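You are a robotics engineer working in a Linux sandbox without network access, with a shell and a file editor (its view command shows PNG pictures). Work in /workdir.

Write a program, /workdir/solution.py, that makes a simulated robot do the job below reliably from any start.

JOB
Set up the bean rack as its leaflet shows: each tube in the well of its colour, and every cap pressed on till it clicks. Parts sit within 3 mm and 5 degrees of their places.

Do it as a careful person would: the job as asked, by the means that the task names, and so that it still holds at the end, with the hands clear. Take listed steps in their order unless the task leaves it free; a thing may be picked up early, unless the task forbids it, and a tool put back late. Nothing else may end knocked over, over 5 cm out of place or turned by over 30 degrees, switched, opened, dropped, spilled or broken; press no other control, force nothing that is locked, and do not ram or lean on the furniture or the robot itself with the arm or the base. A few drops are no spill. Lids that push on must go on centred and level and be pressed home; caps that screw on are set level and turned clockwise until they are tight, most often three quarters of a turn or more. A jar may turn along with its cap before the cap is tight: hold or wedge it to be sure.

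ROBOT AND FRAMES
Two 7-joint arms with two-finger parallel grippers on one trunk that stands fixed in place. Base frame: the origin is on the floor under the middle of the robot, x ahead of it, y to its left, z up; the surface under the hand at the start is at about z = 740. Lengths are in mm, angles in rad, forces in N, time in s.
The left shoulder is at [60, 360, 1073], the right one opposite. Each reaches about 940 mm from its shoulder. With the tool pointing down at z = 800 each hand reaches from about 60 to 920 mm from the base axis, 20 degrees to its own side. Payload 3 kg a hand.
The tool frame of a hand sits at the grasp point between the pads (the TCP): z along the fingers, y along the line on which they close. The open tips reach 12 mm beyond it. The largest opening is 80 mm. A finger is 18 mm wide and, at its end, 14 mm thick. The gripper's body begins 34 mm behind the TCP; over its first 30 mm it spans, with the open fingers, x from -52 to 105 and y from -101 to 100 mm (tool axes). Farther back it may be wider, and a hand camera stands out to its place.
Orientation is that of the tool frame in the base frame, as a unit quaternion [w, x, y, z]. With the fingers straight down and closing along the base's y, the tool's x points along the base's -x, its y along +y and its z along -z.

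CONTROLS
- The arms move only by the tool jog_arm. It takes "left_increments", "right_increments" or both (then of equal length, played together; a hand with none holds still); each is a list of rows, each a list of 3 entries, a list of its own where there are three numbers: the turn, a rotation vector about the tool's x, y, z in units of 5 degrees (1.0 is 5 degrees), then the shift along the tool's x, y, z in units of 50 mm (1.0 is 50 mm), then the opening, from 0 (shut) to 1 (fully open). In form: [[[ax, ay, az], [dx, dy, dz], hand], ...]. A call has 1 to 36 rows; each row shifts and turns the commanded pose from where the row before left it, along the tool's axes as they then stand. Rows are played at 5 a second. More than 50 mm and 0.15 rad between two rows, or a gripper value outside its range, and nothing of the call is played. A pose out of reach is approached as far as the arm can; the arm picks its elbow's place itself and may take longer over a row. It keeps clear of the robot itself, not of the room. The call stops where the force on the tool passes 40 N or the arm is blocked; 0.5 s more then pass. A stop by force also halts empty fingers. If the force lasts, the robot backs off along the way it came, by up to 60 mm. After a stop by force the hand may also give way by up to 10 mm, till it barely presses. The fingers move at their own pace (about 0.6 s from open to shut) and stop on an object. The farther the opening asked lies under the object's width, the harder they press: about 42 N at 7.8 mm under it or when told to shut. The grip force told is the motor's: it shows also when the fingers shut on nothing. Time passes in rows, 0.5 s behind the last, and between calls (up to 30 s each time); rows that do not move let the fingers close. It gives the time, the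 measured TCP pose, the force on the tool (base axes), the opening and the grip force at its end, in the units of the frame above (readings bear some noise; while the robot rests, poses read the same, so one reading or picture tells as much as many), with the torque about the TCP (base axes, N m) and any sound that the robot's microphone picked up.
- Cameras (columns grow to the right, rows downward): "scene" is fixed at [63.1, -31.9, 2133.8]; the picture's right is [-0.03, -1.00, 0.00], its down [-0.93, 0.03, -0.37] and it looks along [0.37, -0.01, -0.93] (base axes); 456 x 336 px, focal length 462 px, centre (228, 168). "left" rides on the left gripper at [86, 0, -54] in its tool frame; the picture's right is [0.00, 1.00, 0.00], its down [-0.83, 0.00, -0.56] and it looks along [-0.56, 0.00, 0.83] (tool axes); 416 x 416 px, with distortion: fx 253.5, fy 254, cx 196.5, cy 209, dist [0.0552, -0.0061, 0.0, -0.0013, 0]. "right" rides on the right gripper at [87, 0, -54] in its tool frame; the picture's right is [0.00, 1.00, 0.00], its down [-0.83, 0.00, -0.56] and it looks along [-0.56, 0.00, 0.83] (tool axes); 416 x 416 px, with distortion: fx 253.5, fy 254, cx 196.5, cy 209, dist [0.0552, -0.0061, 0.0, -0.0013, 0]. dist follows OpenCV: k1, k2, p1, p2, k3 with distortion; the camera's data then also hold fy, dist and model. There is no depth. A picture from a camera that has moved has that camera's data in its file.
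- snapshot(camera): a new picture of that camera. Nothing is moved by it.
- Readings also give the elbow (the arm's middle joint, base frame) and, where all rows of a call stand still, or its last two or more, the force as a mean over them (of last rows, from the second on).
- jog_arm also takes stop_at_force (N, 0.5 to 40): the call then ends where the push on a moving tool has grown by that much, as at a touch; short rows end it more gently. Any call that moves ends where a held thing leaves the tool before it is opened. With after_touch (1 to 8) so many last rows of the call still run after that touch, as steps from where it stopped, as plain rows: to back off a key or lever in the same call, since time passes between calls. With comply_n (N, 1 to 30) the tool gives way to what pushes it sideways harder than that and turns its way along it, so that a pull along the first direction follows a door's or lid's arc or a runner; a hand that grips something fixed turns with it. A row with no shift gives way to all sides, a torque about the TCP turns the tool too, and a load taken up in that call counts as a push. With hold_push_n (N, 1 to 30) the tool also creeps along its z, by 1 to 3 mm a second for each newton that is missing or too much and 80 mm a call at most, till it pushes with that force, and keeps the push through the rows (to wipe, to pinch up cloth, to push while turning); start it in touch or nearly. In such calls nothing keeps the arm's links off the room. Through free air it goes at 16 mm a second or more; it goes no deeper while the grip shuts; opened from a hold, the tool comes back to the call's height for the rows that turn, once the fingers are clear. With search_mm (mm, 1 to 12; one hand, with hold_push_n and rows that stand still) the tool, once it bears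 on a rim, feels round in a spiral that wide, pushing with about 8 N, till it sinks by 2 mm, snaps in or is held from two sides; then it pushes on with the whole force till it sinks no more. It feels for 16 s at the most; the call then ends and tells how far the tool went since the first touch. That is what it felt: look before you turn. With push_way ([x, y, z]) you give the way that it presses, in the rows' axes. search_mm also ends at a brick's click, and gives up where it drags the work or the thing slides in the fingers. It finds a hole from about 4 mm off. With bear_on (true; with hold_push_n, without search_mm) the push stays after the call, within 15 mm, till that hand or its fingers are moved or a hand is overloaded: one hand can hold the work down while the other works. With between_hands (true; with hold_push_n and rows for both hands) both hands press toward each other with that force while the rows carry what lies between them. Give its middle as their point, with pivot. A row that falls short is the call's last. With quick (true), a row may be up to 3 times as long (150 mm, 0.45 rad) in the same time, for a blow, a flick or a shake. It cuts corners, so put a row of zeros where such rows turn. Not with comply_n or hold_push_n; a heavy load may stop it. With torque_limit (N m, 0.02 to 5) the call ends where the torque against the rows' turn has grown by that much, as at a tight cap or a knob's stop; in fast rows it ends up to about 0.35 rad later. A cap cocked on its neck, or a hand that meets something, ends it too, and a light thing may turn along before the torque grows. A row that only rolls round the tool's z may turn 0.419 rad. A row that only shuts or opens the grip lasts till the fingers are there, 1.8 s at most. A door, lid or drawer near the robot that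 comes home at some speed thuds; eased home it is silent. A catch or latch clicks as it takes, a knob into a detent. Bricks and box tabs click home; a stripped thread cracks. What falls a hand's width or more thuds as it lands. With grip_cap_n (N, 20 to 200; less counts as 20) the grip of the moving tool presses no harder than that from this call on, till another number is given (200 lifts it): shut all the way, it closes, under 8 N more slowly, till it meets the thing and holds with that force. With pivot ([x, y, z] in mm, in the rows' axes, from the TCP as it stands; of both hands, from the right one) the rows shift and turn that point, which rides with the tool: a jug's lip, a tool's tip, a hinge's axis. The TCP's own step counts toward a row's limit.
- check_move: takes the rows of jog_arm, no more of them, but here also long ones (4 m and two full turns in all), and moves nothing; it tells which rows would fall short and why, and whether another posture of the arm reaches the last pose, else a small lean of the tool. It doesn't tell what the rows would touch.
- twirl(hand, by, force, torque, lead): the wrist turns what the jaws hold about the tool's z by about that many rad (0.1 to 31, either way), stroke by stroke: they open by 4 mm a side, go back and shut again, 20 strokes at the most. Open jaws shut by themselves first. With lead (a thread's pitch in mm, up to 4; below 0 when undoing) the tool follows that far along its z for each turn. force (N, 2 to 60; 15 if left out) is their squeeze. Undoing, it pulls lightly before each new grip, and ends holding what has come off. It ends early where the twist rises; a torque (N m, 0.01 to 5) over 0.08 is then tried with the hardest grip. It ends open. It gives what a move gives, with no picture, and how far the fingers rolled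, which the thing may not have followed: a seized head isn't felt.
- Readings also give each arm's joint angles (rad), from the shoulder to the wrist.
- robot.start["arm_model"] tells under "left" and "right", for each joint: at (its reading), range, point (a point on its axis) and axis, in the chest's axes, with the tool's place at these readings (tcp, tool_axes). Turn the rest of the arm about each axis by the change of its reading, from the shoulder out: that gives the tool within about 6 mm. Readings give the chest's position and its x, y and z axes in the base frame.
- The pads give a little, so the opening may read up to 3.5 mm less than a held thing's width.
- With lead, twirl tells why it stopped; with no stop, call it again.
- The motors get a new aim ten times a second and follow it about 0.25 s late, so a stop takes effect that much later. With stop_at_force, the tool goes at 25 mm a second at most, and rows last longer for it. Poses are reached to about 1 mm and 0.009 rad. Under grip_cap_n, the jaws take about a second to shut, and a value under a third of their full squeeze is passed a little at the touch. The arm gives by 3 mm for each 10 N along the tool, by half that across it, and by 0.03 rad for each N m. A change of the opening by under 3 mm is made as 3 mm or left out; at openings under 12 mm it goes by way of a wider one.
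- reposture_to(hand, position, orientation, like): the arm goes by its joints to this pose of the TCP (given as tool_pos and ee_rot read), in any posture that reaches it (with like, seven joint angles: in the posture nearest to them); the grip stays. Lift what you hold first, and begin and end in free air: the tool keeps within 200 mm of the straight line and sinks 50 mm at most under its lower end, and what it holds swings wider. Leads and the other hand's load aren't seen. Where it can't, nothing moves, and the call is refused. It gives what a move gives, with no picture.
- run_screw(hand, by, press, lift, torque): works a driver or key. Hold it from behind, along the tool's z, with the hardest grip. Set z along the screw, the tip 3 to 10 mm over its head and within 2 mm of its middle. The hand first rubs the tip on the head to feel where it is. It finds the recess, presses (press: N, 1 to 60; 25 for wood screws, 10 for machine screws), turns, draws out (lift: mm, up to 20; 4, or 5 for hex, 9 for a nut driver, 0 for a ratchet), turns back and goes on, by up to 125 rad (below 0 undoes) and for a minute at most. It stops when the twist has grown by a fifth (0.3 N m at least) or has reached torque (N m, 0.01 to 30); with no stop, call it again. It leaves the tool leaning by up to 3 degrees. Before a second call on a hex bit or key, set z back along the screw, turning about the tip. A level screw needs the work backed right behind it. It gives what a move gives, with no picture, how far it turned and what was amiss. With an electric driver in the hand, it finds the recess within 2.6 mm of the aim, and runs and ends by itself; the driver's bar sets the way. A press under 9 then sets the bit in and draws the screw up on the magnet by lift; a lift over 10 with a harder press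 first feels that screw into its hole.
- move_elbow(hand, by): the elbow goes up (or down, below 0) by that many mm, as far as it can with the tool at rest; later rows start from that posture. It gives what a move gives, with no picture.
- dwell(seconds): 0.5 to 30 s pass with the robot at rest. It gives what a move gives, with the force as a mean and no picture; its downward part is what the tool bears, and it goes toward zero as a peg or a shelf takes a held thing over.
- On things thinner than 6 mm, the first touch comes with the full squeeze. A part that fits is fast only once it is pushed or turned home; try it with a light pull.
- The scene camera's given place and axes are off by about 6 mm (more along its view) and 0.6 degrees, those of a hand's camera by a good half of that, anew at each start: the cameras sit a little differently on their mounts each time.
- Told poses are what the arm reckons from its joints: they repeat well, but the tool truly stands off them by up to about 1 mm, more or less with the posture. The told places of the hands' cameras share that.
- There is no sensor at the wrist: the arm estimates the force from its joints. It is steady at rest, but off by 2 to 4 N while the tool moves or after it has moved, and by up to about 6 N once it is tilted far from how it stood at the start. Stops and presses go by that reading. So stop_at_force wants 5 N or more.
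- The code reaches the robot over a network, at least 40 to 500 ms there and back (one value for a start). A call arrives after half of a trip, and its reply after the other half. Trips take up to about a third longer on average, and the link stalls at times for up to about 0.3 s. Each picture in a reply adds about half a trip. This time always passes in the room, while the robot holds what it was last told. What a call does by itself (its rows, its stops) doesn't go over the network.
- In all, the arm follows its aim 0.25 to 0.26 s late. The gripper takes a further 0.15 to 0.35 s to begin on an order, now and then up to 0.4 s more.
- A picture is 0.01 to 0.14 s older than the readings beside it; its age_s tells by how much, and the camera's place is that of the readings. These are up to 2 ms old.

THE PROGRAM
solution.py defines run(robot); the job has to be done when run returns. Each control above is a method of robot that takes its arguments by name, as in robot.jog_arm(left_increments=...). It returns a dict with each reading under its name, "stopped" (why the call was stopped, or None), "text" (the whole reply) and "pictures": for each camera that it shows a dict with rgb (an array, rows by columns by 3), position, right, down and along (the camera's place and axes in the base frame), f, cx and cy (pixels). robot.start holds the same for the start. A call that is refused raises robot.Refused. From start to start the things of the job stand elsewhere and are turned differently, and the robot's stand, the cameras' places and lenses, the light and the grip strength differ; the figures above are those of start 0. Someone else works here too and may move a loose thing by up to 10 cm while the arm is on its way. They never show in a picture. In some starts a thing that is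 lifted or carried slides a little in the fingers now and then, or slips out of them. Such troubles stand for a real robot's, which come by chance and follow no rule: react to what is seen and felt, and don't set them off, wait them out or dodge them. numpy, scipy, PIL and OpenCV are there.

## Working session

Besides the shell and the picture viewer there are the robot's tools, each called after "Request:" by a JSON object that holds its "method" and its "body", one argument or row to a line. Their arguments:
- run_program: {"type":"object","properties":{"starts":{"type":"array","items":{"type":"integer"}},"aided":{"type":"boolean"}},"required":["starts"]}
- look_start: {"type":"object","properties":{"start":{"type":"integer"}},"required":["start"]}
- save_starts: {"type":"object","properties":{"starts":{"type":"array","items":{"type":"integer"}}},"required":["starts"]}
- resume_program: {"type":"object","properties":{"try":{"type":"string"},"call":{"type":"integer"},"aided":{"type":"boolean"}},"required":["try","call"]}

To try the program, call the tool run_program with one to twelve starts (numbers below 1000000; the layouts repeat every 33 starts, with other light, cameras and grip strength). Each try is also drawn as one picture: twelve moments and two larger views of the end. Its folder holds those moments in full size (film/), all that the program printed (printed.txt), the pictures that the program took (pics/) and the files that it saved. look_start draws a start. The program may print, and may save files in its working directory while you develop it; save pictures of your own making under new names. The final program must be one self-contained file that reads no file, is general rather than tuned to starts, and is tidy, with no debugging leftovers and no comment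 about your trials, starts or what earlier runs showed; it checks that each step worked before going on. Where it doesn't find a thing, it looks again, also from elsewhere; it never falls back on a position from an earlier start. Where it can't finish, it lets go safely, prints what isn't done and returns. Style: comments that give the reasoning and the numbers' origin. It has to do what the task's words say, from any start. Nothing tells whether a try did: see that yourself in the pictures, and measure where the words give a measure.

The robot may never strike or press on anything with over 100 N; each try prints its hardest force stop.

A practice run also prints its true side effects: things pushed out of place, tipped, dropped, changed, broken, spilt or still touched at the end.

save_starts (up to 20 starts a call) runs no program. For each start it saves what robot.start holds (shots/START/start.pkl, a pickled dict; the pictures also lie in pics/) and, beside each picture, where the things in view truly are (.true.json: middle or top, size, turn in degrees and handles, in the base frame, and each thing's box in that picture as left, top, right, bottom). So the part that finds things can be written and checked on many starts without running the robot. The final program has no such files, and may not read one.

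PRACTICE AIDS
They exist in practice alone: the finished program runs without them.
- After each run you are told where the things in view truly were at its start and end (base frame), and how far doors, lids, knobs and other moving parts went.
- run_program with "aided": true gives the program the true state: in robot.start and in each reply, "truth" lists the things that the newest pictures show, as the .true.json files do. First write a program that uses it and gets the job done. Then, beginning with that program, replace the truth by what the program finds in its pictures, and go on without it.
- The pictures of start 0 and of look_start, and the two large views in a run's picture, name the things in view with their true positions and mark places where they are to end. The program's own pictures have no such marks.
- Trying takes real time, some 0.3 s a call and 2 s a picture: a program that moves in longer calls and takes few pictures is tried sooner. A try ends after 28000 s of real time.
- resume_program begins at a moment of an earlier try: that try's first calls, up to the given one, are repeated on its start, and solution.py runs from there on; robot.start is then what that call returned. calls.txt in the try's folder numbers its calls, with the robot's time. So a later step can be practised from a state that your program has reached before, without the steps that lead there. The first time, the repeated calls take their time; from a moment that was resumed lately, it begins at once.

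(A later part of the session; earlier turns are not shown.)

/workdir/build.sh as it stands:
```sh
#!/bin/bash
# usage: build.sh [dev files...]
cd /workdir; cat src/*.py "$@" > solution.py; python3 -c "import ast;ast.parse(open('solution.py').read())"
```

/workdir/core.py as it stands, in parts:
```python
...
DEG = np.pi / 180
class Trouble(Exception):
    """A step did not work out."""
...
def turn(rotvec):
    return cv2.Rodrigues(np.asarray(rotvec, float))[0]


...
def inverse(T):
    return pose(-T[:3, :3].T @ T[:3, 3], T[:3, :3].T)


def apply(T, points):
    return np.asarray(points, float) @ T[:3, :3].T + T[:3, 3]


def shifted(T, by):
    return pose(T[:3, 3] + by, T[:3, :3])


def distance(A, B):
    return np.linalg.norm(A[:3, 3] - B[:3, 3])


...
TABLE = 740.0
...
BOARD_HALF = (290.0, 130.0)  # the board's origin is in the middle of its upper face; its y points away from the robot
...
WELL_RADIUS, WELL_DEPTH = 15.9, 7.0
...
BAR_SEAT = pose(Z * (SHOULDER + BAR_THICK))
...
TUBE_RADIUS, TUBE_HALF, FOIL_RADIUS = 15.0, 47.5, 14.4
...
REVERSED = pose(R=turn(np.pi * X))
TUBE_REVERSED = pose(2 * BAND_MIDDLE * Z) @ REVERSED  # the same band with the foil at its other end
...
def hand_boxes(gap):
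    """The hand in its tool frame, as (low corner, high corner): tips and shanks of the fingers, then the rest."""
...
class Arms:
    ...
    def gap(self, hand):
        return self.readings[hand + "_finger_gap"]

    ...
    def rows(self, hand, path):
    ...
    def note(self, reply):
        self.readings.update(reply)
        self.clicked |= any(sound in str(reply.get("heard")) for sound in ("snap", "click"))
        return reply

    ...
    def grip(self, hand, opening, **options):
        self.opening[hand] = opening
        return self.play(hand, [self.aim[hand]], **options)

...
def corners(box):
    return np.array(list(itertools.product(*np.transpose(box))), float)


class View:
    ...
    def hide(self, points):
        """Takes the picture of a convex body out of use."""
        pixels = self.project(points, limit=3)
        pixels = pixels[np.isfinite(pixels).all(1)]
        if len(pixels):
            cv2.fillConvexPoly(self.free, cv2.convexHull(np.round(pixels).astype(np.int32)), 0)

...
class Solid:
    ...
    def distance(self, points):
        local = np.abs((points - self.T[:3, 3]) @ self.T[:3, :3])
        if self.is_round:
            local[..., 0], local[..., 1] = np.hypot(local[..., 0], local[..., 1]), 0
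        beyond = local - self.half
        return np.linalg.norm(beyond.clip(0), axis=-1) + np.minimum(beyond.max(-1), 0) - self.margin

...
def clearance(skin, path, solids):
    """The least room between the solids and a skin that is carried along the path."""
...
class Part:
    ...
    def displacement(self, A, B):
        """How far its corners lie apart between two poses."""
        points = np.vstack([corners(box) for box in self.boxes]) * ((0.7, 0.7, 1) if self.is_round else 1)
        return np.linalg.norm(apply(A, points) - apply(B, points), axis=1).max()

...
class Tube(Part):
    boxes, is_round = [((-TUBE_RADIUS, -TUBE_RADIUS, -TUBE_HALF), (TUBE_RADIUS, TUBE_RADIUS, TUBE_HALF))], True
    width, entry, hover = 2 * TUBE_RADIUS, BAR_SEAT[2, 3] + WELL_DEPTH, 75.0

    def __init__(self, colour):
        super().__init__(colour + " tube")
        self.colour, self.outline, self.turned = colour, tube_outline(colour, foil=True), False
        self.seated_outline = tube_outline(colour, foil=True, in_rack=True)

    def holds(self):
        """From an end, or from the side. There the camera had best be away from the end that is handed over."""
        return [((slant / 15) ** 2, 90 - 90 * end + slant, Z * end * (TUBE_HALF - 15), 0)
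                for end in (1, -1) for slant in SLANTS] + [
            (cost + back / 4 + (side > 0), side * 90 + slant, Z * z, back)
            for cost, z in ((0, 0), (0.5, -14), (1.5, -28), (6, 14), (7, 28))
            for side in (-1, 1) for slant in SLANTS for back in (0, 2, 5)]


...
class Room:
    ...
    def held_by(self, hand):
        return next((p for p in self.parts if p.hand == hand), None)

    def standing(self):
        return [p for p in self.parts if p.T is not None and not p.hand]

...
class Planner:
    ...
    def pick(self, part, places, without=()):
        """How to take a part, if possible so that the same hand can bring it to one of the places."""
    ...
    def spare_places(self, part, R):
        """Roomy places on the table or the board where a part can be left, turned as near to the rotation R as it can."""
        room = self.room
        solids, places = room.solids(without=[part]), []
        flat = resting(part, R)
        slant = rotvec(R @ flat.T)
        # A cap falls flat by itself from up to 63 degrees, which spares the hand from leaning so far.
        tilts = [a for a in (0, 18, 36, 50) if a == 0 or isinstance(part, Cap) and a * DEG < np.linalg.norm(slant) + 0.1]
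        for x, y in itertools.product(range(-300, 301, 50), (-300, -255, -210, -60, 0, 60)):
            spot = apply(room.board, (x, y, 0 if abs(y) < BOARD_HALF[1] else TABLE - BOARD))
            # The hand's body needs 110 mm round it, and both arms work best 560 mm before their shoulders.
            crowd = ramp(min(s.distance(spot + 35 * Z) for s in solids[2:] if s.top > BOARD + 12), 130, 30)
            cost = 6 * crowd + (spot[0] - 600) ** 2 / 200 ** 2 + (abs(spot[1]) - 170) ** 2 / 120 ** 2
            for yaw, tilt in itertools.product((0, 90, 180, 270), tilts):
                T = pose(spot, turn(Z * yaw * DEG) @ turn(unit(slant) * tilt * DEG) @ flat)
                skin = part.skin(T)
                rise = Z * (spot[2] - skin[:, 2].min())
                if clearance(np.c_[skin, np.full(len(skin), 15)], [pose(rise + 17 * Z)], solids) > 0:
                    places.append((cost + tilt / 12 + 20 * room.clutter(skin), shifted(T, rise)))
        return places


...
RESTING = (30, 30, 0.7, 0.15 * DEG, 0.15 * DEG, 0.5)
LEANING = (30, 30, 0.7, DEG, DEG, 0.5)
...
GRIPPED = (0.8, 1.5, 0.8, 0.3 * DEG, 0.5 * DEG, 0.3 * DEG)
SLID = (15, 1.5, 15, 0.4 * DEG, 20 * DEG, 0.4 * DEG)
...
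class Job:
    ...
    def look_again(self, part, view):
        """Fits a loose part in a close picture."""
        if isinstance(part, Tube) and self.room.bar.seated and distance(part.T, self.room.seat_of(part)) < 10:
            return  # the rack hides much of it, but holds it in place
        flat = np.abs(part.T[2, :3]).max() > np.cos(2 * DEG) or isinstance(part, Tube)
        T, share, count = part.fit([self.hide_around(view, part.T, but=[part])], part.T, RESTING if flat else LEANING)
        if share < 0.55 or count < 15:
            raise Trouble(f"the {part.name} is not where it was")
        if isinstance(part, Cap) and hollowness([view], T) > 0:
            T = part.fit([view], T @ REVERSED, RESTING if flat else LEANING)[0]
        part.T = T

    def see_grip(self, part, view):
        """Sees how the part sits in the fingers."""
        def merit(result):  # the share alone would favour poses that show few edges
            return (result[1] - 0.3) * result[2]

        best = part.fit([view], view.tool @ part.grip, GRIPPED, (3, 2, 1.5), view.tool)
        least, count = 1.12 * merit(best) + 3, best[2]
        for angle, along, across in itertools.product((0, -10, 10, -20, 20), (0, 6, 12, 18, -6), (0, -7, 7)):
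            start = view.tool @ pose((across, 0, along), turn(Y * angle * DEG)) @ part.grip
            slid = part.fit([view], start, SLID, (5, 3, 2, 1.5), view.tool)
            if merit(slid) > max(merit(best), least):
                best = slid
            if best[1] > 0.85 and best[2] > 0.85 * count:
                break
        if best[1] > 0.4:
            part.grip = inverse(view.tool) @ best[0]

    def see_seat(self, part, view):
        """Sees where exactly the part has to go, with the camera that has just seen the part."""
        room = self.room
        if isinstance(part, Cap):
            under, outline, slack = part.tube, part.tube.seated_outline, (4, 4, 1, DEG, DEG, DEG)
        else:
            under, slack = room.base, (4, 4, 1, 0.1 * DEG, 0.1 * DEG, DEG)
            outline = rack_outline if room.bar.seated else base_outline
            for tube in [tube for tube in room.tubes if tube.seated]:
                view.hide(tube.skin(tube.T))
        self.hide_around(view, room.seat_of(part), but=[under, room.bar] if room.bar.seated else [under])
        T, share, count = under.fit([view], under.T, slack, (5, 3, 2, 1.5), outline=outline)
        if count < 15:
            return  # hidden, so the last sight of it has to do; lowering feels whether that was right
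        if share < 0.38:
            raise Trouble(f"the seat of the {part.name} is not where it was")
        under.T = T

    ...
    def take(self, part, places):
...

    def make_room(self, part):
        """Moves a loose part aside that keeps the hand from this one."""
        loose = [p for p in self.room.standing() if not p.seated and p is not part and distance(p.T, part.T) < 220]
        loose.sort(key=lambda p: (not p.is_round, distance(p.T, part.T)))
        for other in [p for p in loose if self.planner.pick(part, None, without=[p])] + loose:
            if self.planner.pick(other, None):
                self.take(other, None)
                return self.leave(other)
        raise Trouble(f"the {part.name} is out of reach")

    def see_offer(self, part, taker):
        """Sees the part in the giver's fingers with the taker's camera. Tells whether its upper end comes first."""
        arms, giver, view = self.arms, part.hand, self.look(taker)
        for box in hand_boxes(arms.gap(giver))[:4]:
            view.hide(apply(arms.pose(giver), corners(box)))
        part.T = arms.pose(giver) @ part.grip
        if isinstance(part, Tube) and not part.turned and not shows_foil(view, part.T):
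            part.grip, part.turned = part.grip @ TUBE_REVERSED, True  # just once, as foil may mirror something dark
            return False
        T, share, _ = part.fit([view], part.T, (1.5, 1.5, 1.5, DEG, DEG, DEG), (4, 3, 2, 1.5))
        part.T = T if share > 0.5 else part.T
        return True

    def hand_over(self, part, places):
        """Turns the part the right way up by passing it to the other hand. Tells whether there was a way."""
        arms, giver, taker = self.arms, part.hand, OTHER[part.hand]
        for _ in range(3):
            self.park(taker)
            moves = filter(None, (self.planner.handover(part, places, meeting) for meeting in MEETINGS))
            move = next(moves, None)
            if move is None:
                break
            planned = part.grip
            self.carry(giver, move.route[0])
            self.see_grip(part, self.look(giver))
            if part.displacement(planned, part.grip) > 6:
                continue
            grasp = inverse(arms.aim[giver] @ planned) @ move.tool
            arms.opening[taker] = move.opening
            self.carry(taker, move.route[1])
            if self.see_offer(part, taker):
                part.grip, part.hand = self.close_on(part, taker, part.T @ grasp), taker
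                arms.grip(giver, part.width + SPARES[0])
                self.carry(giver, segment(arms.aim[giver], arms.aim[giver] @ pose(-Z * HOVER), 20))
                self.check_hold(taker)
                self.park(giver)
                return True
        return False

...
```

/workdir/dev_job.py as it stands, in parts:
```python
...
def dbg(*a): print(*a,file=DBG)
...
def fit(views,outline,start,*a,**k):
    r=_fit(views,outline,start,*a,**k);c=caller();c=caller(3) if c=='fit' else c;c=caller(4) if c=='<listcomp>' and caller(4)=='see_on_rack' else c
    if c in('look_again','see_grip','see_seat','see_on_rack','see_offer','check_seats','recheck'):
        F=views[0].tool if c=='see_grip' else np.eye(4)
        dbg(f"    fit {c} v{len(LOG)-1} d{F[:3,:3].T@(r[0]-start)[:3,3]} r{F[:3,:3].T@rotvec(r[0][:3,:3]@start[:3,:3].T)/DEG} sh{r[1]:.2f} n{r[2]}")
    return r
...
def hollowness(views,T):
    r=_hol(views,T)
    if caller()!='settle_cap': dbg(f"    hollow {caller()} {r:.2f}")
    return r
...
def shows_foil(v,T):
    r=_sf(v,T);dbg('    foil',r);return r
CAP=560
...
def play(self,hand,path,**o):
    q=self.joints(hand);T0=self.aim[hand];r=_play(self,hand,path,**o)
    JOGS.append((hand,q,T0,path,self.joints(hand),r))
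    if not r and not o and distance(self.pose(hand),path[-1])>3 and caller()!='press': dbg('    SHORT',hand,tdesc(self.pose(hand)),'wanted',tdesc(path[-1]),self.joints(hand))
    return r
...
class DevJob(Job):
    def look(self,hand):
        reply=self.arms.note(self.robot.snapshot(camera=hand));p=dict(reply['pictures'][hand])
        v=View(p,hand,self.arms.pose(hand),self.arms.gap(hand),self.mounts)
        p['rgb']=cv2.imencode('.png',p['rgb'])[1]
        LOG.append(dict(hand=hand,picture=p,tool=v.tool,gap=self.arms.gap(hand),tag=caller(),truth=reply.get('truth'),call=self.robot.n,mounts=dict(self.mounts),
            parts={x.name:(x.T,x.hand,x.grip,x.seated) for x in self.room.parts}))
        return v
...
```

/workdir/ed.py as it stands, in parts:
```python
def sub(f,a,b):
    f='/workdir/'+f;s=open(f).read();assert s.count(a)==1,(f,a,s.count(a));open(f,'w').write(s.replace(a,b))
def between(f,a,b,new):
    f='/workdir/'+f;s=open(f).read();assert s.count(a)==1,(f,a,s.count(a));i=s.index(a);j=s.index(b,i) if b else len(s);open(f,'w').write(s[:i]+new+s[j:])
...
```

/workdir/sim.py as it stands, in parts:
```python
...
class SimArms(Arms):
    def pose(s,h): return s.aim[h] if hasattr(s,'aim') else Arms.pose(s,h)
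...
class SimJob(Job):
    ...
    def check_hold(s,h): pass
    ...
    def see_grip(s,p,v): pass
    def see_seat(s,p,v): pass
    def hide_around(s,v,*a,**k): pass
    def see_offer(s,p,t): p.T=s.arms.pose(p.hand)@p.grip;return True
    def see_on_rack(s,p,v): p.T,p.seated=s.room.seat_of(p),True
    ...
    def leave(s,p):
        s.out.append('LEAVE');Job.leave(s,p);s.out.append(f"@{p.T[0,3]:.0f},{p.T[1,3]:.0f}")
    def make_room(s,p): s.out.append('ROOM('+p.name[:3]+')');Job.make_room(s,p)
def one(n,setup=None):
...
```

```bash
cd /workdir && cat ed.py && cp -r src bak/src_ctx5 && python3 - <<'E'
from ed import *
sub(G,'''        T, share, count = part.fit([self.hide_around(view, part.T, but=[part])], part.T, RESTING if flat else LEANING)
        if share < 0.55 or count < 15:
            raise Trouble(f"the {part.name} is not where it was")
        if isinstance(part, Cap) and hollowness([view], T) > 0:
            T = part.fit([view], T @ REVERSED, RESTING if flat else LEANING)[0]
''','''        self.hide_around(view, part.T, but=[part])
        # A wide search finds a part that has moved a little, but may take a near edge for a faint one beyond it.
        T, share, count = max((part.fit([view], part.T, RESTING if flat else LEANING, reaches)
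                               for reaches in ((3, 2, 1.5), (8, 5, 3, 2, 1.5))), key=lambda result: result[1])
        if share < 0.55 or count < 15:
            raise Trouble(f"the {part.name} is not where it was")
        if isinstance(part, Cap) and hollowness([view], T) > 0:
            T = part.fit([view], T @ REVERSED, RESTING if flat else LEANING, (3, 2, 1.5))[0]
''')
between(G,'    def see_grip(self','    def see_seat(self','''    def see_grip(self, part, view):
        """Sees how the part sits in the fingers. It counts as slid only if that matches the picture clearly better."""
        def merit(result):  # the share alone would favour poses that show few edges
            return (result[1] - 0.3) * result[2]

        tool = self.arms.pose(part.hand)
        best = part.fit([view], tool @ part.grip, GRIPPED, (3, 2, 1.5), tool)
        least, count = 1.12 * merit(best) + 3, best[2]
        for angle, along, across in itertools.product((0, -10, 10, -20, 20), (0, 6, 12, 18, -6), (0, -7, 7)):
            start = tool @ pose((across, 0, along), turn(Y * angle * DEG)) @ part.grip
            slid = part.fit([view], start, SLID, (5, 3, 2, 1.5), tool)
            if merit(slid) > max(merit(best), least) and slid[1] > (0.78 if part.is_round else 0.55) and slid[2] > 25:
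                best = slid
            if best[1] > 0.85 and best[2] > 0.85 * count:
                break
        if best[1] > 0.4:
            part.grip = inverse(tool) @ best[0]

''')
sub(G,"        if share < 0.38:\n","        if share < (0.25 if isinstance(part, Cap) else 0.38):  # a dark band in the hand's shadow shows no edges\n")
between(G,'    def see_offer(self','    def hand_over(self','''    def see_offer(self, part, taker):
        """Sees the part in the giver's fingers with the taker's camera, and which end of a tube comes first."""
        arms, giver, view = self.arms, part.hand, self.look(taker)
        for box in hand_boxes(arms.gap(giver))[:4]:
            view.hide(apply(arms.pose(giver), corners(box)))
        self.see_grip(part, view)
        if isinstance(part, Tube) and not part.turned and not shows_foil(view, arms.pose(giver) @ part.grip):
            part.grip, part.turned = part.grip @ TUBE_REVERSED, True  # just once, as foil may mirror something dark
        part.T = arms.pose(giver) @ part.grip

''')
sub(G,'''            if self.see_offer(part, taker):
''','''            self.see_offer(part, taker)
            if part.displacement(planned, part.grip) < 9:
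''')
sub(E,"    width, entry, hover = 2 * TUBE_RADIUS, BAR_SEAT[2, 3] + WELL_DEPTH, 75.0\n","    width, entry, hover = 2 * TUBE_RADIUS, BAR_SEAT[2, 3] + WELL_DEPTH, 75.0\n    least_share = 0.35\n")
sub(F,'''                if clearance(np.c_[skin, np.full(len(skin), 15)], [pose(rise + 17 * Z)], solids) > 0:
''','''                outside = np.abs(apply(inverse(room.board), skin)[:, :2]) > np.subtract(BOARD_HALF, 12)
                overhangs = spot[2] > TABLE + 8 and outside.any()
                if not overhangs and clearance(np.c_[skin, np.full(len(skin), 15)], [pose(rise + 17 * Z)], solids) > 0:
''')
between(G,'    def make_room(self','    def see_offer(self','''    def make_room(self, part):
        """Moves aside one of the loose parts that keep the hand from this one."""
        room, planner = self.room, self.planner
        near = [p for p in room.standing() if not p.seated and p is not part and distance(p.T, part.T) < 260]
        blocking = sorted(near, key=lambda p: (p.is_round, -distance(p.T, part.T)))
        if planner.pick(part, None, without=blocking):
            for other in list(blocking):  # spare the long ones first, and then the far ones
                if planner.pick(part, None, without=[p for p in blocking if p is not other]):
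                    blocking.remove(other)
            for other in blocking:
                if planner.pick(other, None):
                    self.take(other, None)
                    return self.leave(other)
        raise Trouble(f"the {part.name} is out of reach")

''')
E
cat >> dev_job.py <<'E'
E
cat > dev_drop.py <<'E'

# stress test: let go of the held part now and then
RNG=None;DROPS=[0];CAP=800
def carry(self,hand,path):
    global RNG
    if RNG is None: RNG=np.random.default_rng(int(abs(np.sum(self.robot.start['left_tool_pos']))*1000+np.sum(self.robot.start['pictures']['scene']['rgb'][::7,::7])))
    part=self.room.held_by(hand)
    if part and DROPS[0]<4 and part is not self.room.base:
        for k in range(1,len(path)-1):
            if RNG.random()<(0.022 if part is self.room.bar else 0.011):
                DROPS[0]+=1;a=self.arms
                n=k%33;a.play(hand,path[:k-n]) if k>n else None
                p=path[k-n:k+3];rows=a.rows(hand,p)
                for r in rows[n:]: r[2]=(part.width+8)/80
                a.note(self.robot.jog_arm(**{hand+'_increments':rows}));a.aim[hand]=a.pose(hand)
                dbg('    DROP',part.name,(path[k]@part.grip)[:3,3]);a.play(hand,[shifted(a.aim[hand],Z*30)]);a.grip(hand,0)
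                self.check_hold(hand);raise Trouble('drop failed')
    return Job.carry(self,hand,path)
DevJob.carry=carry
E
sed -i 's/    def see_offer(s,p,t): p.T=s.arms.pose(p.hand)@p.grip;return True/    def see_offer(s,p,t): p.T=s.arms.pose(p.hand)@p.grip/' sim.py
./build.sh dev_job.py dev_drop.py && OMP_NUM_THREADS=1 python3 sim.py 30,14 v
```

```text
def sub(f,a,b):
    f='/workdir/'+f;s=open(f).read();assert s.count(a)==1,(f,a,s.count(a));open(f,'w').write(s.replace(a,b))
def between(f,a,b,new):
    f='/workdir/'+f;s=open(f).read();assert s.count(a)==1,(f,a,s.count(a));i=s.index(a);j=s.index(b,i) if b else len(s);open(f,'w').write(s[:i]+new+s[j:])
A,B,C,D,E,F,G=['src/'+n+'.py' for n in 'a_head b_arms c_vision d_find e_room f_plan g_job'.split()]
30! 21s e447 ROOM(bas) blu:Ly-60l0 LEAVE >y-60l0 @448,226 bas:Ly2l5 >y-90l6 gui:Ly-90l0 >y-90l0 red:Ly-180l0 [y-100l30]Ry92l64 R >y90l0 R yel:Ly-60l0 >y-90l0 gre:Ly-60l0 >y-90l0 blu:Ly-60l0 >y-90l0 pur:Ry75l0 >y90l0 cap:Ry30l0 >y105l0 cap:Ry45l0 >y90l0 cap:Ry60l0 >y90l0 cap:Ry166l26 >y90l12 cap:Ry30l0 >y90l0 
14! 33s e448 bas:Ly-89l0 >y-89l0 gui:Ly-89l0 >y-89l0 red:Ly-60l0 >y-89l0 ROOM(yel) pur:Ly-60l0 LEAVE >y-60l0 @687,151 yel:Ly178l24 LEAVE >y-92l24 @690,1 yel:Ly-92l0 [y-90l45]Ry90l45 R >y91l0 gre:Ly178l0 [y-100l45]Ry97l52 >y91l0 R blu:Ly179l12 [y-90l45]Ry90l45 R >y91l12 pur:Ly-60l0 >y-104l0 cap:Ry60l0 >y106l0 cap:Ry166l30 >y106l6 cap:Ry45l0 >y91l0 cap:Ry60l0 >y91l0 cap:Ry60l0 >y91l0 R 
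```

Request:
{"method": "run_program", "body": {
  "starts": [90,91,92,93,94,95,96,97,98],
  "aided": true
}}

```text
start 90: the program ran to its end; ended at 1346 s after 560 calls; force stops 0; side effects: none; picture: runs/019_start90/film.png
truly, at the start (base frame, mm): bean rack base middle [699.0, 50.0, 788.0], turned -90.0 degrees; oak guide bar middle [565.0, 50.0, 770.0], turned -90.0 degrees; red bean tube middle [523.0, 256.0, 804.0], turned -22.0 degrees; yellow bean tube middle [758.0, 268.0, 803.0], turned 60.0 degrees; green bean tube middle [624.0, 112.0, 804.0], turned -158.0 degrees; blue bean tube middle [643.0, 320.0, 803.0], turned 86.0 degrees; purple bean tube middle [825.0, 147.0, 755.0], turned -92.0 degrees; tube cap middle [657.0, -138.0, 765.0], turned -28.0 degrees; tube cap middle [644.0, -220.0, 765.0], turned 61.0 degrees; tube cap middle [738.0, -197.0, 765.0], turned 95.0 degrees; tube cap middle [529.0, -137.0, 765.0], turned -128.0 degrees; tube cap middle [502.0, -236.0, 757.0], turned 148.0 degrees; rack parts board middle [640.0, 50.0, 752.0], turned -90.0 degrees; red napkin middle [603.0, -429.0, 748.0], its own corners [[572.0, -302.0, 741.0], [641.0, -484.0, 754.0], [619.0, -382.0, 755.0], [730.0, -435.0, 749.0]], 36% lying open
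truly, at the end (base frame, mm): bean rack base middle [343.0, -125.0, 772.0], turned -90.0 degrees; oak guide bar middle [349.0, -125.0, 797.0], turned -90.0 degrees; red bean tube middle [349.0, -25.0, 800.0], turned -111.0 degrees; yellow bean tube middle [348.0, -74.0, 800.0], turned -30.0 degrees; green bean tube middle [349.0, -125.0, 800.0], turned 156.0 degrees; blue bean tube middle [348.0, -174.0, 800.0], turned 56.0 degrees; purple bean tube middle [491.0, -90.0, 755.0], turned 180.0 degrees; tube cap middle [348.0, -74.0, 842.0], turned 2.0 degrees; tube cap middle [644.0, -220.0, 765.0], turned 61.0 degrees; tube cap middle [348.0, -174.0, 842.0], turned 151.0 degrees; tube cap middle [349.0, -125.0, 842.0], turned -173.0 degrees; tube cap middle [349.0, -25.0, 842.0], turned -158.0 degrees; red napkin middle [603.0, -429.0, 748.0], its own corners [[572.0, -302.0, 741.0], [641.0, -484.0, 754.0], [619.0, -382.0, 755.0], [730.0, -435.0, 749.0]], 36% lying open
Looking again, as the purple tube has left the fingers
Looking again, as the purple tube is out of reach
Looking again, as the purple tube is out of reach
Looking again, as the purple tube is out of reach
Looking again, as the purple tube is out of reach
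Looking again, as the purple tube is out of reach
Looking again, as the purple tube is out of reach
Looking again, as the purple tube is out of reach
Looking again, as the purple tube is out of reach
Looking again, as the cap for the red tube has left the fingers
Not done: purple tube, cap for the purple tube

start 91: the program ran to its end; ended at 1803 s after 702 calls; force stops 0; side effects: none; picture: runs/019_start91/film.png
truly, at the start (base frame, mm): bean rack base middle [747.0, -16.0, 788.0], turned -89.0 degrees; oak guide bar middle [613.0, -18.0, 770.0], turned -89.0 degrees; red bean tube middle [533.0, 237.0, 788.0], turned 53.0 degrees; yellow bean tube middle [874.0, 73.0, 755.0], turned -90.0 degrees; green bean tube middle [658.0, 213.0, 804.0], turned 172.0 degrees; blue bean tube middle [833.0, 19.0, 788.0], turned -174.0 degrees; purple bean tube middle [707.0, 262.0, 803.0], turned 157.0 degrees; tube cap middle [776.0, -206.0, 765.0], turned 91.0 degrees; tube cap middle [782.0, -284.0, 765.0], turned -59.0 degrees; tube cap middle [662.0, -196.0, 765.0], turned 1.0 degrees; tube cap middle [545.0, -82.0, 757.0], turned -152.0 degrees; tube cap middle [673.0, -127.0, 765.0], turned 175.0 degrees; rack parts board middle [688.0, -17.0, 752.0], turned -89.0 degrees; red napkin middle [653.0, -479.0, 748.0], its own corners [[622.0, -352.0, 741.0], [691.0, -534.0, 754.0], [669.0, -432.0, 755.0], [780.0, -485.0, 749.0]], 36% lying open
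truly, at the end (base frame, mm): bean rack base middle [390.0, -23.0, 772.0], turned 91.0 degrees; oak guide bar middle [384.0, -23.0, 797.0], turned -89.0 degrees; red bean tube middle [385.0, -122.0, 800.0], turned 12.0 degrees; yellow bean tube middle [884.0, -22.0, 755.0], turned -74.0 degrees; green bean tube middle [384.0, -24.0, 800.0], turned 171.0 degrees; blue bean tube middle [383.0, 27.0, 800.0], turned 147.0 degrees; purple bean tube middle [383.0, 77.0, 800.0], turned 148.0 degrees; tube cap middle [384.0, -24.0, 842.0], turned 150.0 degrees; tube cap middle [385.0, -122.0, 842.0], turned -1.0 degrees; tube cap middle [662.0, -196.0, 765.0], turned 1.0 degrees; tube cap middle [383.0, 77.0, 842.0], turned -82.0 degrees; tube cap middle [383.0, 27.0, 842.0], turned -166.0 degrees; red napkin middle [653.0, -479.0, 748.0], its own corners [[622.0, -352.0, 741.0], [691.0, -534.0, 754.0], [669.0, -432.0, 755.0], [780.0, -485.0, 749.0]], 36% lying open
Looking again, as the guide bar has left the fingers
Looking again, as the guide bar has left the fingers
Looking again, as the yellow tube has left the fingers
Looking again, as the yellow tube is out of reach
Looking again, as the yellow tube is out of reach
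Looking again, as the yellow tube is out of reach
Looking again, as the yellow tube is out of reach
Looking again, as the yellow tube is out of reach
Looking again, as the yellow tube is out of reach
Looking again, as the yellow tube is out of reach
Looking again, as the yellow tube is out of reach
Looking again, as the blue tube has left the fingers
Not done: yellow tube, cap for the yellow tube

start 92: the program ran to its end; ended at 1778 s after 710 calls; force stops 1, the hardest at 40 N; side effects: none; picture: runs/019_start92/film.png
truly, at the start (base frame, mm): bean rack base middle [699.0, 50.0, 788.0], turned -90.0 degrees; oak guide bar middle [565.0, 50.0, 770.0], turned -90.0 degrees; red bean tube middle [616.0, 241.0, 804.0], turned -55.0 degrees; yellow bean tube middle [734.0, 271.0, 803.0], turned 142.0 degrees; green bean tube middle [516.0, 389.0, 755.0], turned -169.0 degrees; blue bean tube middle [751.0, 330.0, 803.0], turned 117.0 degrees; purple bean tube middle [688.0, 410.0, 755.0], turned -13.0 degrees; tube cap middle [703.0, -286.0, 749.0], turned 124.0 degrees; tube cap middle [626.0, -302.0, 749.0], turned 134.0 degrees; tube cap middle [783.0, 117.0, 758.0], turned -3.0 degrees; tube cap middle [542.0, -220.0, 765.0], turned 154.0 degrees; tube cap middle [663.0, -145.0, 765.0], turned 71.0 degrees; rack parts board middle [640.0, 50.0, 752.0], turned -90.0 degrees
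truly, at the end (base frame, mm): bean rack base middle [330.0, -1.0, 772.0], turned -90.0 degrees; oak guide bar middle [335.0, -1.0, 797.0], turned -90.0 degrees; red bean tube middle [336.0, 100.0, 800.0], turned -84.0 degrees; yellow bean tube middle [335.0, 50.0, 800.0], turned 96.0 degrees; green bean tube middle [336.0, 0.0, 800.0], turned -71.0 degrees; blue bean tube middle [334.0, -51.0, 800.0], turned 11.0 degrees; purple bean tube middle [391.0, -20.0, 755.0], turned 0.0 degrees; tube cap middle [703.0, -286.0, 749.0], turned 124.0 degrees; tube cap middle [336.0, 0.0, 842.0], turned -119.0 degrees; tube cap middle [334.0, -51.0, 842.0], turned -74.0 degrees; tube cap middle [336.0, 100.0, 842.0], turned -160.0 degrees; tube cap middle [335.0, 50.0, 842.0], turned 115.0 degrees; red napkin middle [603.0, -429.0, 748.0], its own corners [[572.0, -302.0, 741.0], [641.0, -484.0, 754.0], [619.0, -382.0, 755.0], [730.0, -435.0, 749.0]], 36% lying open
Looking again, as the green tube has left the fingers
Looking again, as the green tube has left the fingers
Looking again, as the purple tube has left the fingers
Looking again, as the purple tube is out of reach
Looking again, as the purple tube is out of reach
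Looking again, as the purple tube is out of reach
Looking again, as the purple tube is out of reach
Looking again, as the purple tube is out of reach
Looking again, as the purple tube is out of reach
Looking again, as the purple tube is out of reach
Looking again, as the purple tube is out of reach
Looking again, as the cap for the red tube has left the fingers
Looking again, as the fingers missed the cap for the blue tube
Not done: purple tube, cap for the purple tube

start 93: the program ran to its end; ended at 1417 s after 547 calls; force stops 0; side effects: none; picture: runs/019_start93/film.png
truly, at the start (base frame, mm): bean rack base middle [801.0, 2.0, 788.0], turned -88.0 degrees; oak guide bar middle [667.0, -1.0, 770.0], turned -88.0 degrees; red bean tube middle [562.0, 78.0, 755.0], turned 91.0 degrees; yellow bean tube middle [845.0, 213.0, 803.0], turned 3.0 degrees; green bean tube middle [618.0, 179.0, 804.0], turned 96.0 degrees; blue bean tube middle [798.0, 347.0, 755.0], turned -178.0 degrees; purple bean tube middle [790.0, 188.0, 803.0], turned 74.0 degrees; tube cap middle [566.0, -61.0, 749.0], turned -12.0 degrees; tube cap middle [836.0, -247.0, 765.0], turned -69.0 degrees; tube cap middle [709.0, -278.0, 765.0], turned 76.0 degrees; tube cap middle [594.0, -311.0, 749.0], turned -106.0 degrees; tube cap middle [604.0, -205.0, 758.0], turned 144.0 degrees; red napkin middle [703.0, -479.0, 748.0], its own corners [[672.0, -352.0, 741.0], [741.0, -534.0, 754.0], [719.0, -432.0, 755.0], [830.0, -485.0, 749.0]], 36% lying open; rack parts board middle [742.0, 1.0, 752.0], turned -88.0 degrees
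truly, at the end (base frame, mm): bean rack base middle [444.0, -8.0, 772.0], turned 92.0 degrees; oak guide bar middle [439.0, -7.0, 797.0], turned -88.0 degrees; red bean tube middle [441.0, -108.0, 800.0], turned -145.0 degrees; yellow bean tube middle [439.0, -57.0, 800.0], turned -56.0 degrees; green bean tube middle [439.0, -8.0, 800.0], turned -55.0 degrees; blue bean tube middle [436.0, 42.0, 800.0], turned 81.0 degrees; purple bean tube middle [436.0, 93.0, 800.0], turned 62.0 degrees; tube cap middle [436.0, 93.0, 842.0], turned 15.0 degrees; tube cap middle [441.0, -108.0, 842.0], turned -37.0 degrees; tube cap middle [439.0, -57.0, 842.0], turned 107.0 degrees; tube cap middle [439.0, -8.0, 842.0], turned 166.0 degrees; tube cap middle [436.0, 42.0, 842.0], turned -106.0 degrees
Looking again, as the base could not be set down
Looking again, as the cap for the red tube has left the fingers
Looking again, as the cap for the blue tube has left the fingers
Looking again, as the cap for the purple tube is not where it was
Looking again, as the cap for the purple tube is not where it was
Looking again, as the cap for the purple tube is not where it was
The rack is set up, and all five caps have clicked.

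start 94: the program ran to its end; ended at 1646 s after 638 calls; force stops 0; side effects: none; picture: runs/019_start94/film.png
truly, at the start (base frame, mm): bean rack base middle [699.0, 50.0, 788.0], turned -90.0 degrees; oak guide bar middle [565.0, 50.0, 770.0], turned -90.0 degrees; red bean tube middle [596.0, 398.0, 755.0], turned -6.0 degrees; yellow bean tube middle [833.0, 56.0, 755.0], turned 91.0 degrees; green bean tube middle [522.0, 254.0, 804.0], turned 56.0 degrees; blue bean tube middle [732.0, 399.0, 755.0], turned 178.0 degrees; purple bean tube middle [743.0, 261.0, 803.0], turned 170.0 degrees; tube cap middle [725.0, -140.0, 765.0], turned 90.0 degrees; tube cap middle [497.0, -143.0, 758.0], turned -138.0 degrees; tube cap middle [543.0, -253.0, 758.0], turned 167.0 degrees; tube cap middle [464.0, -41.0, 749.0], turned -85.0 degrees; tube cap middle [604.0, -230.0, 765.0], turned 30.0 degrees; rack parts board middle [640.0, 50.0, 752.0], turned -90.0 degrees; bean rack leaflet middle [889.0, -267.0, 873.0], turned -89.0 degrees; red napkin middle [603.0, -429.0, 748.0], its own corners [[572.0, -302.0, 741.0], [641.0, -484.0, 754.0], [619.0, -382.0, 755.0], [730.0, -435.0, 749.0]], 36% lying open
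truly, at the end (base frame, mm): bean rack base middle [330.0, 0.0, 772.0], turned -90.0 degrees; oak guide bar middle [336.0, -1.0, 797.0], turned -90.0 degrees; red bean tube middle [336.0, 100.0, 800.0], turned -152.0 degrees; yellow bean tube middle [443.0, -9.0, 755.0], turned -173.0 degrees; green bean tube middle [335.0, 0.0, 800.0], turned 11.0 degrees; blue bean tube middle [336.0, -50.0, 800.0], turned -37.0 degrees; purple bean tube middle [336.0, -101.0, 800.0], turned 95.0 degrees; tube cap middle [336.0, -50.0, 842.0], turned 150.0 degrees; tube cap middle [336.0, 100.0, 842.0], turned 173.0 degrees; tube cap middle [543.0, -253.0, 758.0], turned 167.0 degrees; tube cap middle [336.0, -101.0, 842.0], turned -93.0 degrees; tube cap middle [335.0, 0.0, 842.0], turned 45.0 degrees; red napkin middle [603.0, -429.0, 748.0], its own corners [[572.0, -302.0, 741.0], [641.0, -484.0, 754.0], [619.0, -382.0, 755.0], [730.0, -435.0, 749.0]], 36% lying open; bean rack leaflet middle [889.0, -267.0, 873.0], turned -89.0 degrees
Looking again, as the guide bar has left the fingers
Looking again, as the yellow tube has left the fingers
Looking again, as the yellow tube has left the fingers
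Looking again, as the yellow tube is out of reach
Looking again, as the yellow tube is out of reach
Looking again, as the yellow tube is out of reach
Looking again, as the yellow tube is out of reach
Looking again, as the yellow tube is out of reach
Looking again, as the yellow tube is out of reach
Looking again, as the yellow tube is out of reach
Looking again, as the blue tube has left the fingers
Not done: yellow tube, cap for the yellow tube

start 95: the program ran to its end; ended at 1342 s after 524 calls; force stops 0; side effects: br base was dropped, not set down; picture: runs/019_start95/film.png
truly, at the start (base frame, mm): bean rack base middle [699.0, 50.0, 788.0], turned -90.0 degrees; oak guide bar middle [565.0, 50.0, 770.0], turned -90.0 degrees; red bean tube middle [461.0, 114.0, 788.0], turned 7.0 degrees; yellow bean tube middle [688.0, 271.0, 803.0], turned -152.0 degrees; green bean tube middle [459.0, 234.0, 788.0], turned 134.0 degrees; blue bean tube middle [623.0, 78.0, 804.0], turned -21.0 degrees; purple bean tube middle [845.0, 281.0, 755.0], turned -90.0 degrees; tube cap middle [785.0, 128.0, 757.0], turned 80.0 degrees; tube cap middle [526.0, -173.0, 765.0], turned 17.0 degrees; tube cap middle [498.0, -4.0, 758.0], turned 44.0 degrees; tube cap middle [507.0, -234.0, 758.0], turned 72.0 degrees; tube cap middle [497.0, -100.0, 758.0], turned 21.0 degrees; rack parts board middle [640.0, 50.0, 752.0], turned -90.0 degrees
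truly, at the end (base frame, mm): 
Looking again, as the base could not be set down
Looking again, as the base has left the fingers
Looking again, as the yellow tube has left the fingers
Looking again, as the base has left the fingers
Looking again, as the base could not be set down
Looking again, as the guide bar is out of reach
Looking again, as the guide bar is out of reach
Looking again, as the guide bar is out of reach
Looking again, as the guide bar is out of reach
Looking again, as the guide bar is out of reach
Looking again, as the guide bar is out of reach
Looking again, as the guide bar is out of reach
Looking again, as the guide bar is out of reach
Looking again, as the guide bar is out of reach
Not done: guide bar, red tube, yellow tube, green tube, blue tube, purple tube, cap for the red tube, cap for the yellow tube, cap for the green tube, cap for the blue tube, cap for the purple tube

start 96: the program ran to its end; ended at 891 s after 419 calls; force stops 0; side effects: none; picture: runs/019_start96/film.png
truly, at the start (base frame, mm): bean rack base middle [812.0, 45.0, 787.0], turned 2.0 degrees; oak guide bar middle [628.0, -24.0, 770.0], turned -90.0 degrees; red bean tube middle [511.0, 63.0, 755.0], turned -90.0 degrees; yellow bean tube middle [818.0, 242.0, 803.0], turned -69.0 degrees; green bean tube middle [616.0, 207.0, 804.0], turned 31.0 degrees; blue bean tube middle [777.0, 169.0, 803.0], turned -16.0 degrees; purple bean tube middle [687.0, -51.0, 804.0], turned 123.0 degrees; tube cap middle [775.0, -206.0, 765.0], turned -126.0 degrees; tube cap middle [699.0, -289.0, 765.0], turned -47.0 degrees; tube cap middle [627.0, -246.0, 765.0], turned 163.0 degrees; tube cap middle [560.0, 1.0, 758.0], turned 39.0 degrees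; tube cap middle [690.0, -110.0, 765.0], turned -47.0 degrees; red napkin middle [653.0, -479.0, 748.0], its own corners [[622.0, -352.0, 741.0], [691.0, -534.0, 754.0], [669.0, -432.0, 755.0], [780.0, -485.0, 749.0]], 36% lying open; rack parts board middle [703.0, -24.0, 752.0], turned -90.0 degrees
truly, at the end (base frame, mm): bean rack base middle [392.0, 3.0, 772.0], turned -90.0 degrees; oak guide bar middle [398.0, 3.0, 797.0], turned -90.0 degrees; red bean tube middle [398.0, 103.0, 800.0], turned -34.0 degrees; yellow bean tube middle [399.0, 53.0, 800.0], turned -114.0 degrees; green bean tube middle [398.0, 3.0, 800.0], turned 1.0 degrees; blue bean tube middle [397.0, -47.0, 800.0], turned -48.0 degrees; purple bean tube middle [397.0, -96.0, 800.0], turned 138.0 degrees; tube cap middle [398.0, 103.0, 842.0], turned -35.0 degrees; tube cap middle [397.0, -47.0, 842.0], turned -3.0 degrees; tube cap middle [399.0, 53.0, 842.0], turned -168.0 degrees; tube cap middle [397.0, -96.0, 842.0], turned -42.0 degrees; tube cap middle [398.0, 3.0, 842.0], turned 13.0 degrees
Looking again, as the cap for the red tube has left the fingers
Looking again, as the cap for the red tube has left the fingers
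Looking again, as the cap for the purple tube has left the fingers
The rack is set up, and all five caps have clicked.

start 97: the program ran to its end; ended at 945 s after 366 calls; force stops 0; side effects: none; picture: runs/019_start97/film.png
truly, at the start (base frame, mm): bean rack base middle [708.0, -63.0, 788.0], turned -89.0 degrees; oak guide bar middle [574.0, -66.0, 770.0], turned -89.0 degrees; red bean tube middle [445.0, 45.0, 755.0], turned -88.0 degrees; yellow bean tube middle [716.0, 141.0, 803.0], turned -66.0 degrees; green bean tube middle [455.0, 199.0, 755.0], turned 93.0 degrees; blue bean tube middle [841.0, 104.0, 755.0], turned 94.0 degrees; purple bean tube middle [830.0, 14.0, 755.0], turned -91.0 degrees; tube cap middle [581.0, -243.0, 765.0], turned 14.0 degrees; tube cap middle [642.0, -243.0, 765.0], turned 88.0 degrees; tube cap middle [507.0, -184.0, 757.0], turned 146.0 degrees; tube cap middle [510.0, -259.0, 757.0], turned -63.0 degrees; tube cap middle [699.0, -327.0, 765.0], turned -52.0 degrees; red napkin middle [603.0, -529.0, 748.0], its own corners [[572.0, -402.0, 741.0], [641.0, -584.0, 754.0], [619.0, -482.0, 755.0], [730.0, -535.0, 749.0]], 36% lying open; rack parts board middle [649.0, -65.0, 752.0], turned -89.0 degrees
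truly, at the end (base frame, mm): bean rack base middle [322.0, 3.0, 772.0], turned -89.0 degrees; oak guide bar middle [402.0, 3.0, 761.0], turned -89.0 degrees; red bean tube middle [447.0, 50.0, 755.0], turned -93.0 degrees; yellow bean tube middle [716.0, 141.0, 804.0], turned -66.0 degrees; green bean tube middle [455.0, 199.0, 755.0], turned 93.0 degrees; blue bean tube middle [841.0, 104.0, 755.0], turned 94.0 degrees; purple bean tube middle [830.0, 14.0, 755.0], turned -91.0 degrees; tube cap middle [581.0, -243.0, 765.0], turned 14.0 degrees; tube cap middle [642.0, -243.0, 765.0], turned 88.0 degrees; tube cap middle [506.0, -184.0, 757.0], turned 146.0 degrees; tube cap middle [510.0, -259.0, 757.0], turned -63.0 degrees; tube cap middle [699.0, -327.0, 765.0], turned -52.0 degrees
Looking again, as the guide bar has left the fingers
Looking again, as the guide bar is out of reach
Looking again, as the guide bar is out of reach
Looking again, as the guide bar is out of reach
Looking again, as the guide bar is out of reach
Looking again, as the guide bar is out of reach
Looking again, as the guide bar is out of reach
Looking again, as the guide bar is out of reach
Looking again, as the guide bar is out of reach
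Not done: guide bar, red tube, yellow tube, green tube, blue tube, purple tube, cap for the red tube, cap for the yellow tube, cap for the green tube, cap for the blue tube, cap for the purple tube

start 98: the program ran to its end; ended at 885 s after 364 calls; force stops 0; side effects: none; picture: runs/019_start98/film.png
truly, at the start (base frame, mm): bean rack base middle [701.0, -56.0, 788.0], turned -90.0 degrees; oak guide bar middle [567.0, -57.0, 770.0], turned -90.0 degrees; red bean tube middle [575.0, 298.0, 755.0], turned 1.0 degrees; yellow bean tube middle [761.0, 160.0, 803.0], turned 148.0 degrees; green bean tube middle [442.0, 196.0, 755.0], turned 90.0 degrees; blue bean tube middle [754.0, 232.0, 803.0], turned -150.0 degrees; purple bean tube middle [646.0, 297.0, 755.0], turned -180.0 degrees; tube cap middle [729.0, -246.0, 765.0], turned 90.0 degrees; tube cap middle [715.0, -304.0, 765.0], turned 12.0 degrees; tube cap middle [625.0, -213.0, 765.0], turned 174.0 degrees; tube cap middle [522.0, -302.0, 765.0], turned -39.0 degrees; tube cap middle [527.0, -242.0, 765.0], turned 180.0 degrees; rack parts board middle [642.0, -57.0, 752.0], turned -90.0 degrees; bean rack leaflet middle [893.0, -305.0, 873.0], turned -90.0 degrees
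truly, at the end (base frame, mm): bean rack base middle [333.0, -10.0, 772.0], turned -90.0 degrees; oak guide bar middle [401.0, -11.0, 746.0], turned -87.0 degrees; red bean tube middle [575.0, 298.0, 755.0], turned 1.0 degrees; yellow bean tube middle [761.0, 160.0, 804.0], turned 148.0 degrees; green bean tube middle [442.0, 196.0, 755.0], turned 90.0 degrees; blue bean tube middle [754.0, 232.0, 803.0], turned -150.0 degrees; purple bean tube middle [646.0, 297.0, 755.0], turned -180.0 degrees; tube cap middle [729.0, -246.0, 765.0], turned 90.0 degrees; tube cap middle [715.0, -304.0, 765.0], turned 12.0 degrees; tube cap middle [625.0, -213.0, 765.0], turned 174.0 degrees; tube cap middle [522.0, -302.0, 765.0], turned -39.0 degrees; tube cap middle [527.0, -242.0, 765.0], turned 180.0 degrees; bean rack leaflet middle [893.0, -305.0, 873.0], turned -90.0 degrees
Looking again, as the guide bar has left the fingers
Looking again, as the guide bar is out of reach
Looking again, as the guide bar is out of reach
Looking again, as the guide bar is out of reach
Looking again, as the guide bar is out of reach
Looking again, as the guide bar is out of reach
Looking again, as the guide bar is out of reach
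Looking again, as the guide bar is out of reach
Looking again, as the guide bar is out of reach
Not done: guide bar, red tube, yellow tube, green tube, blue tube, purple tube, cap for the red tube, cap for the yellow tube, cap for the green tube, cap for the blue tube, cap for the purple tube
```

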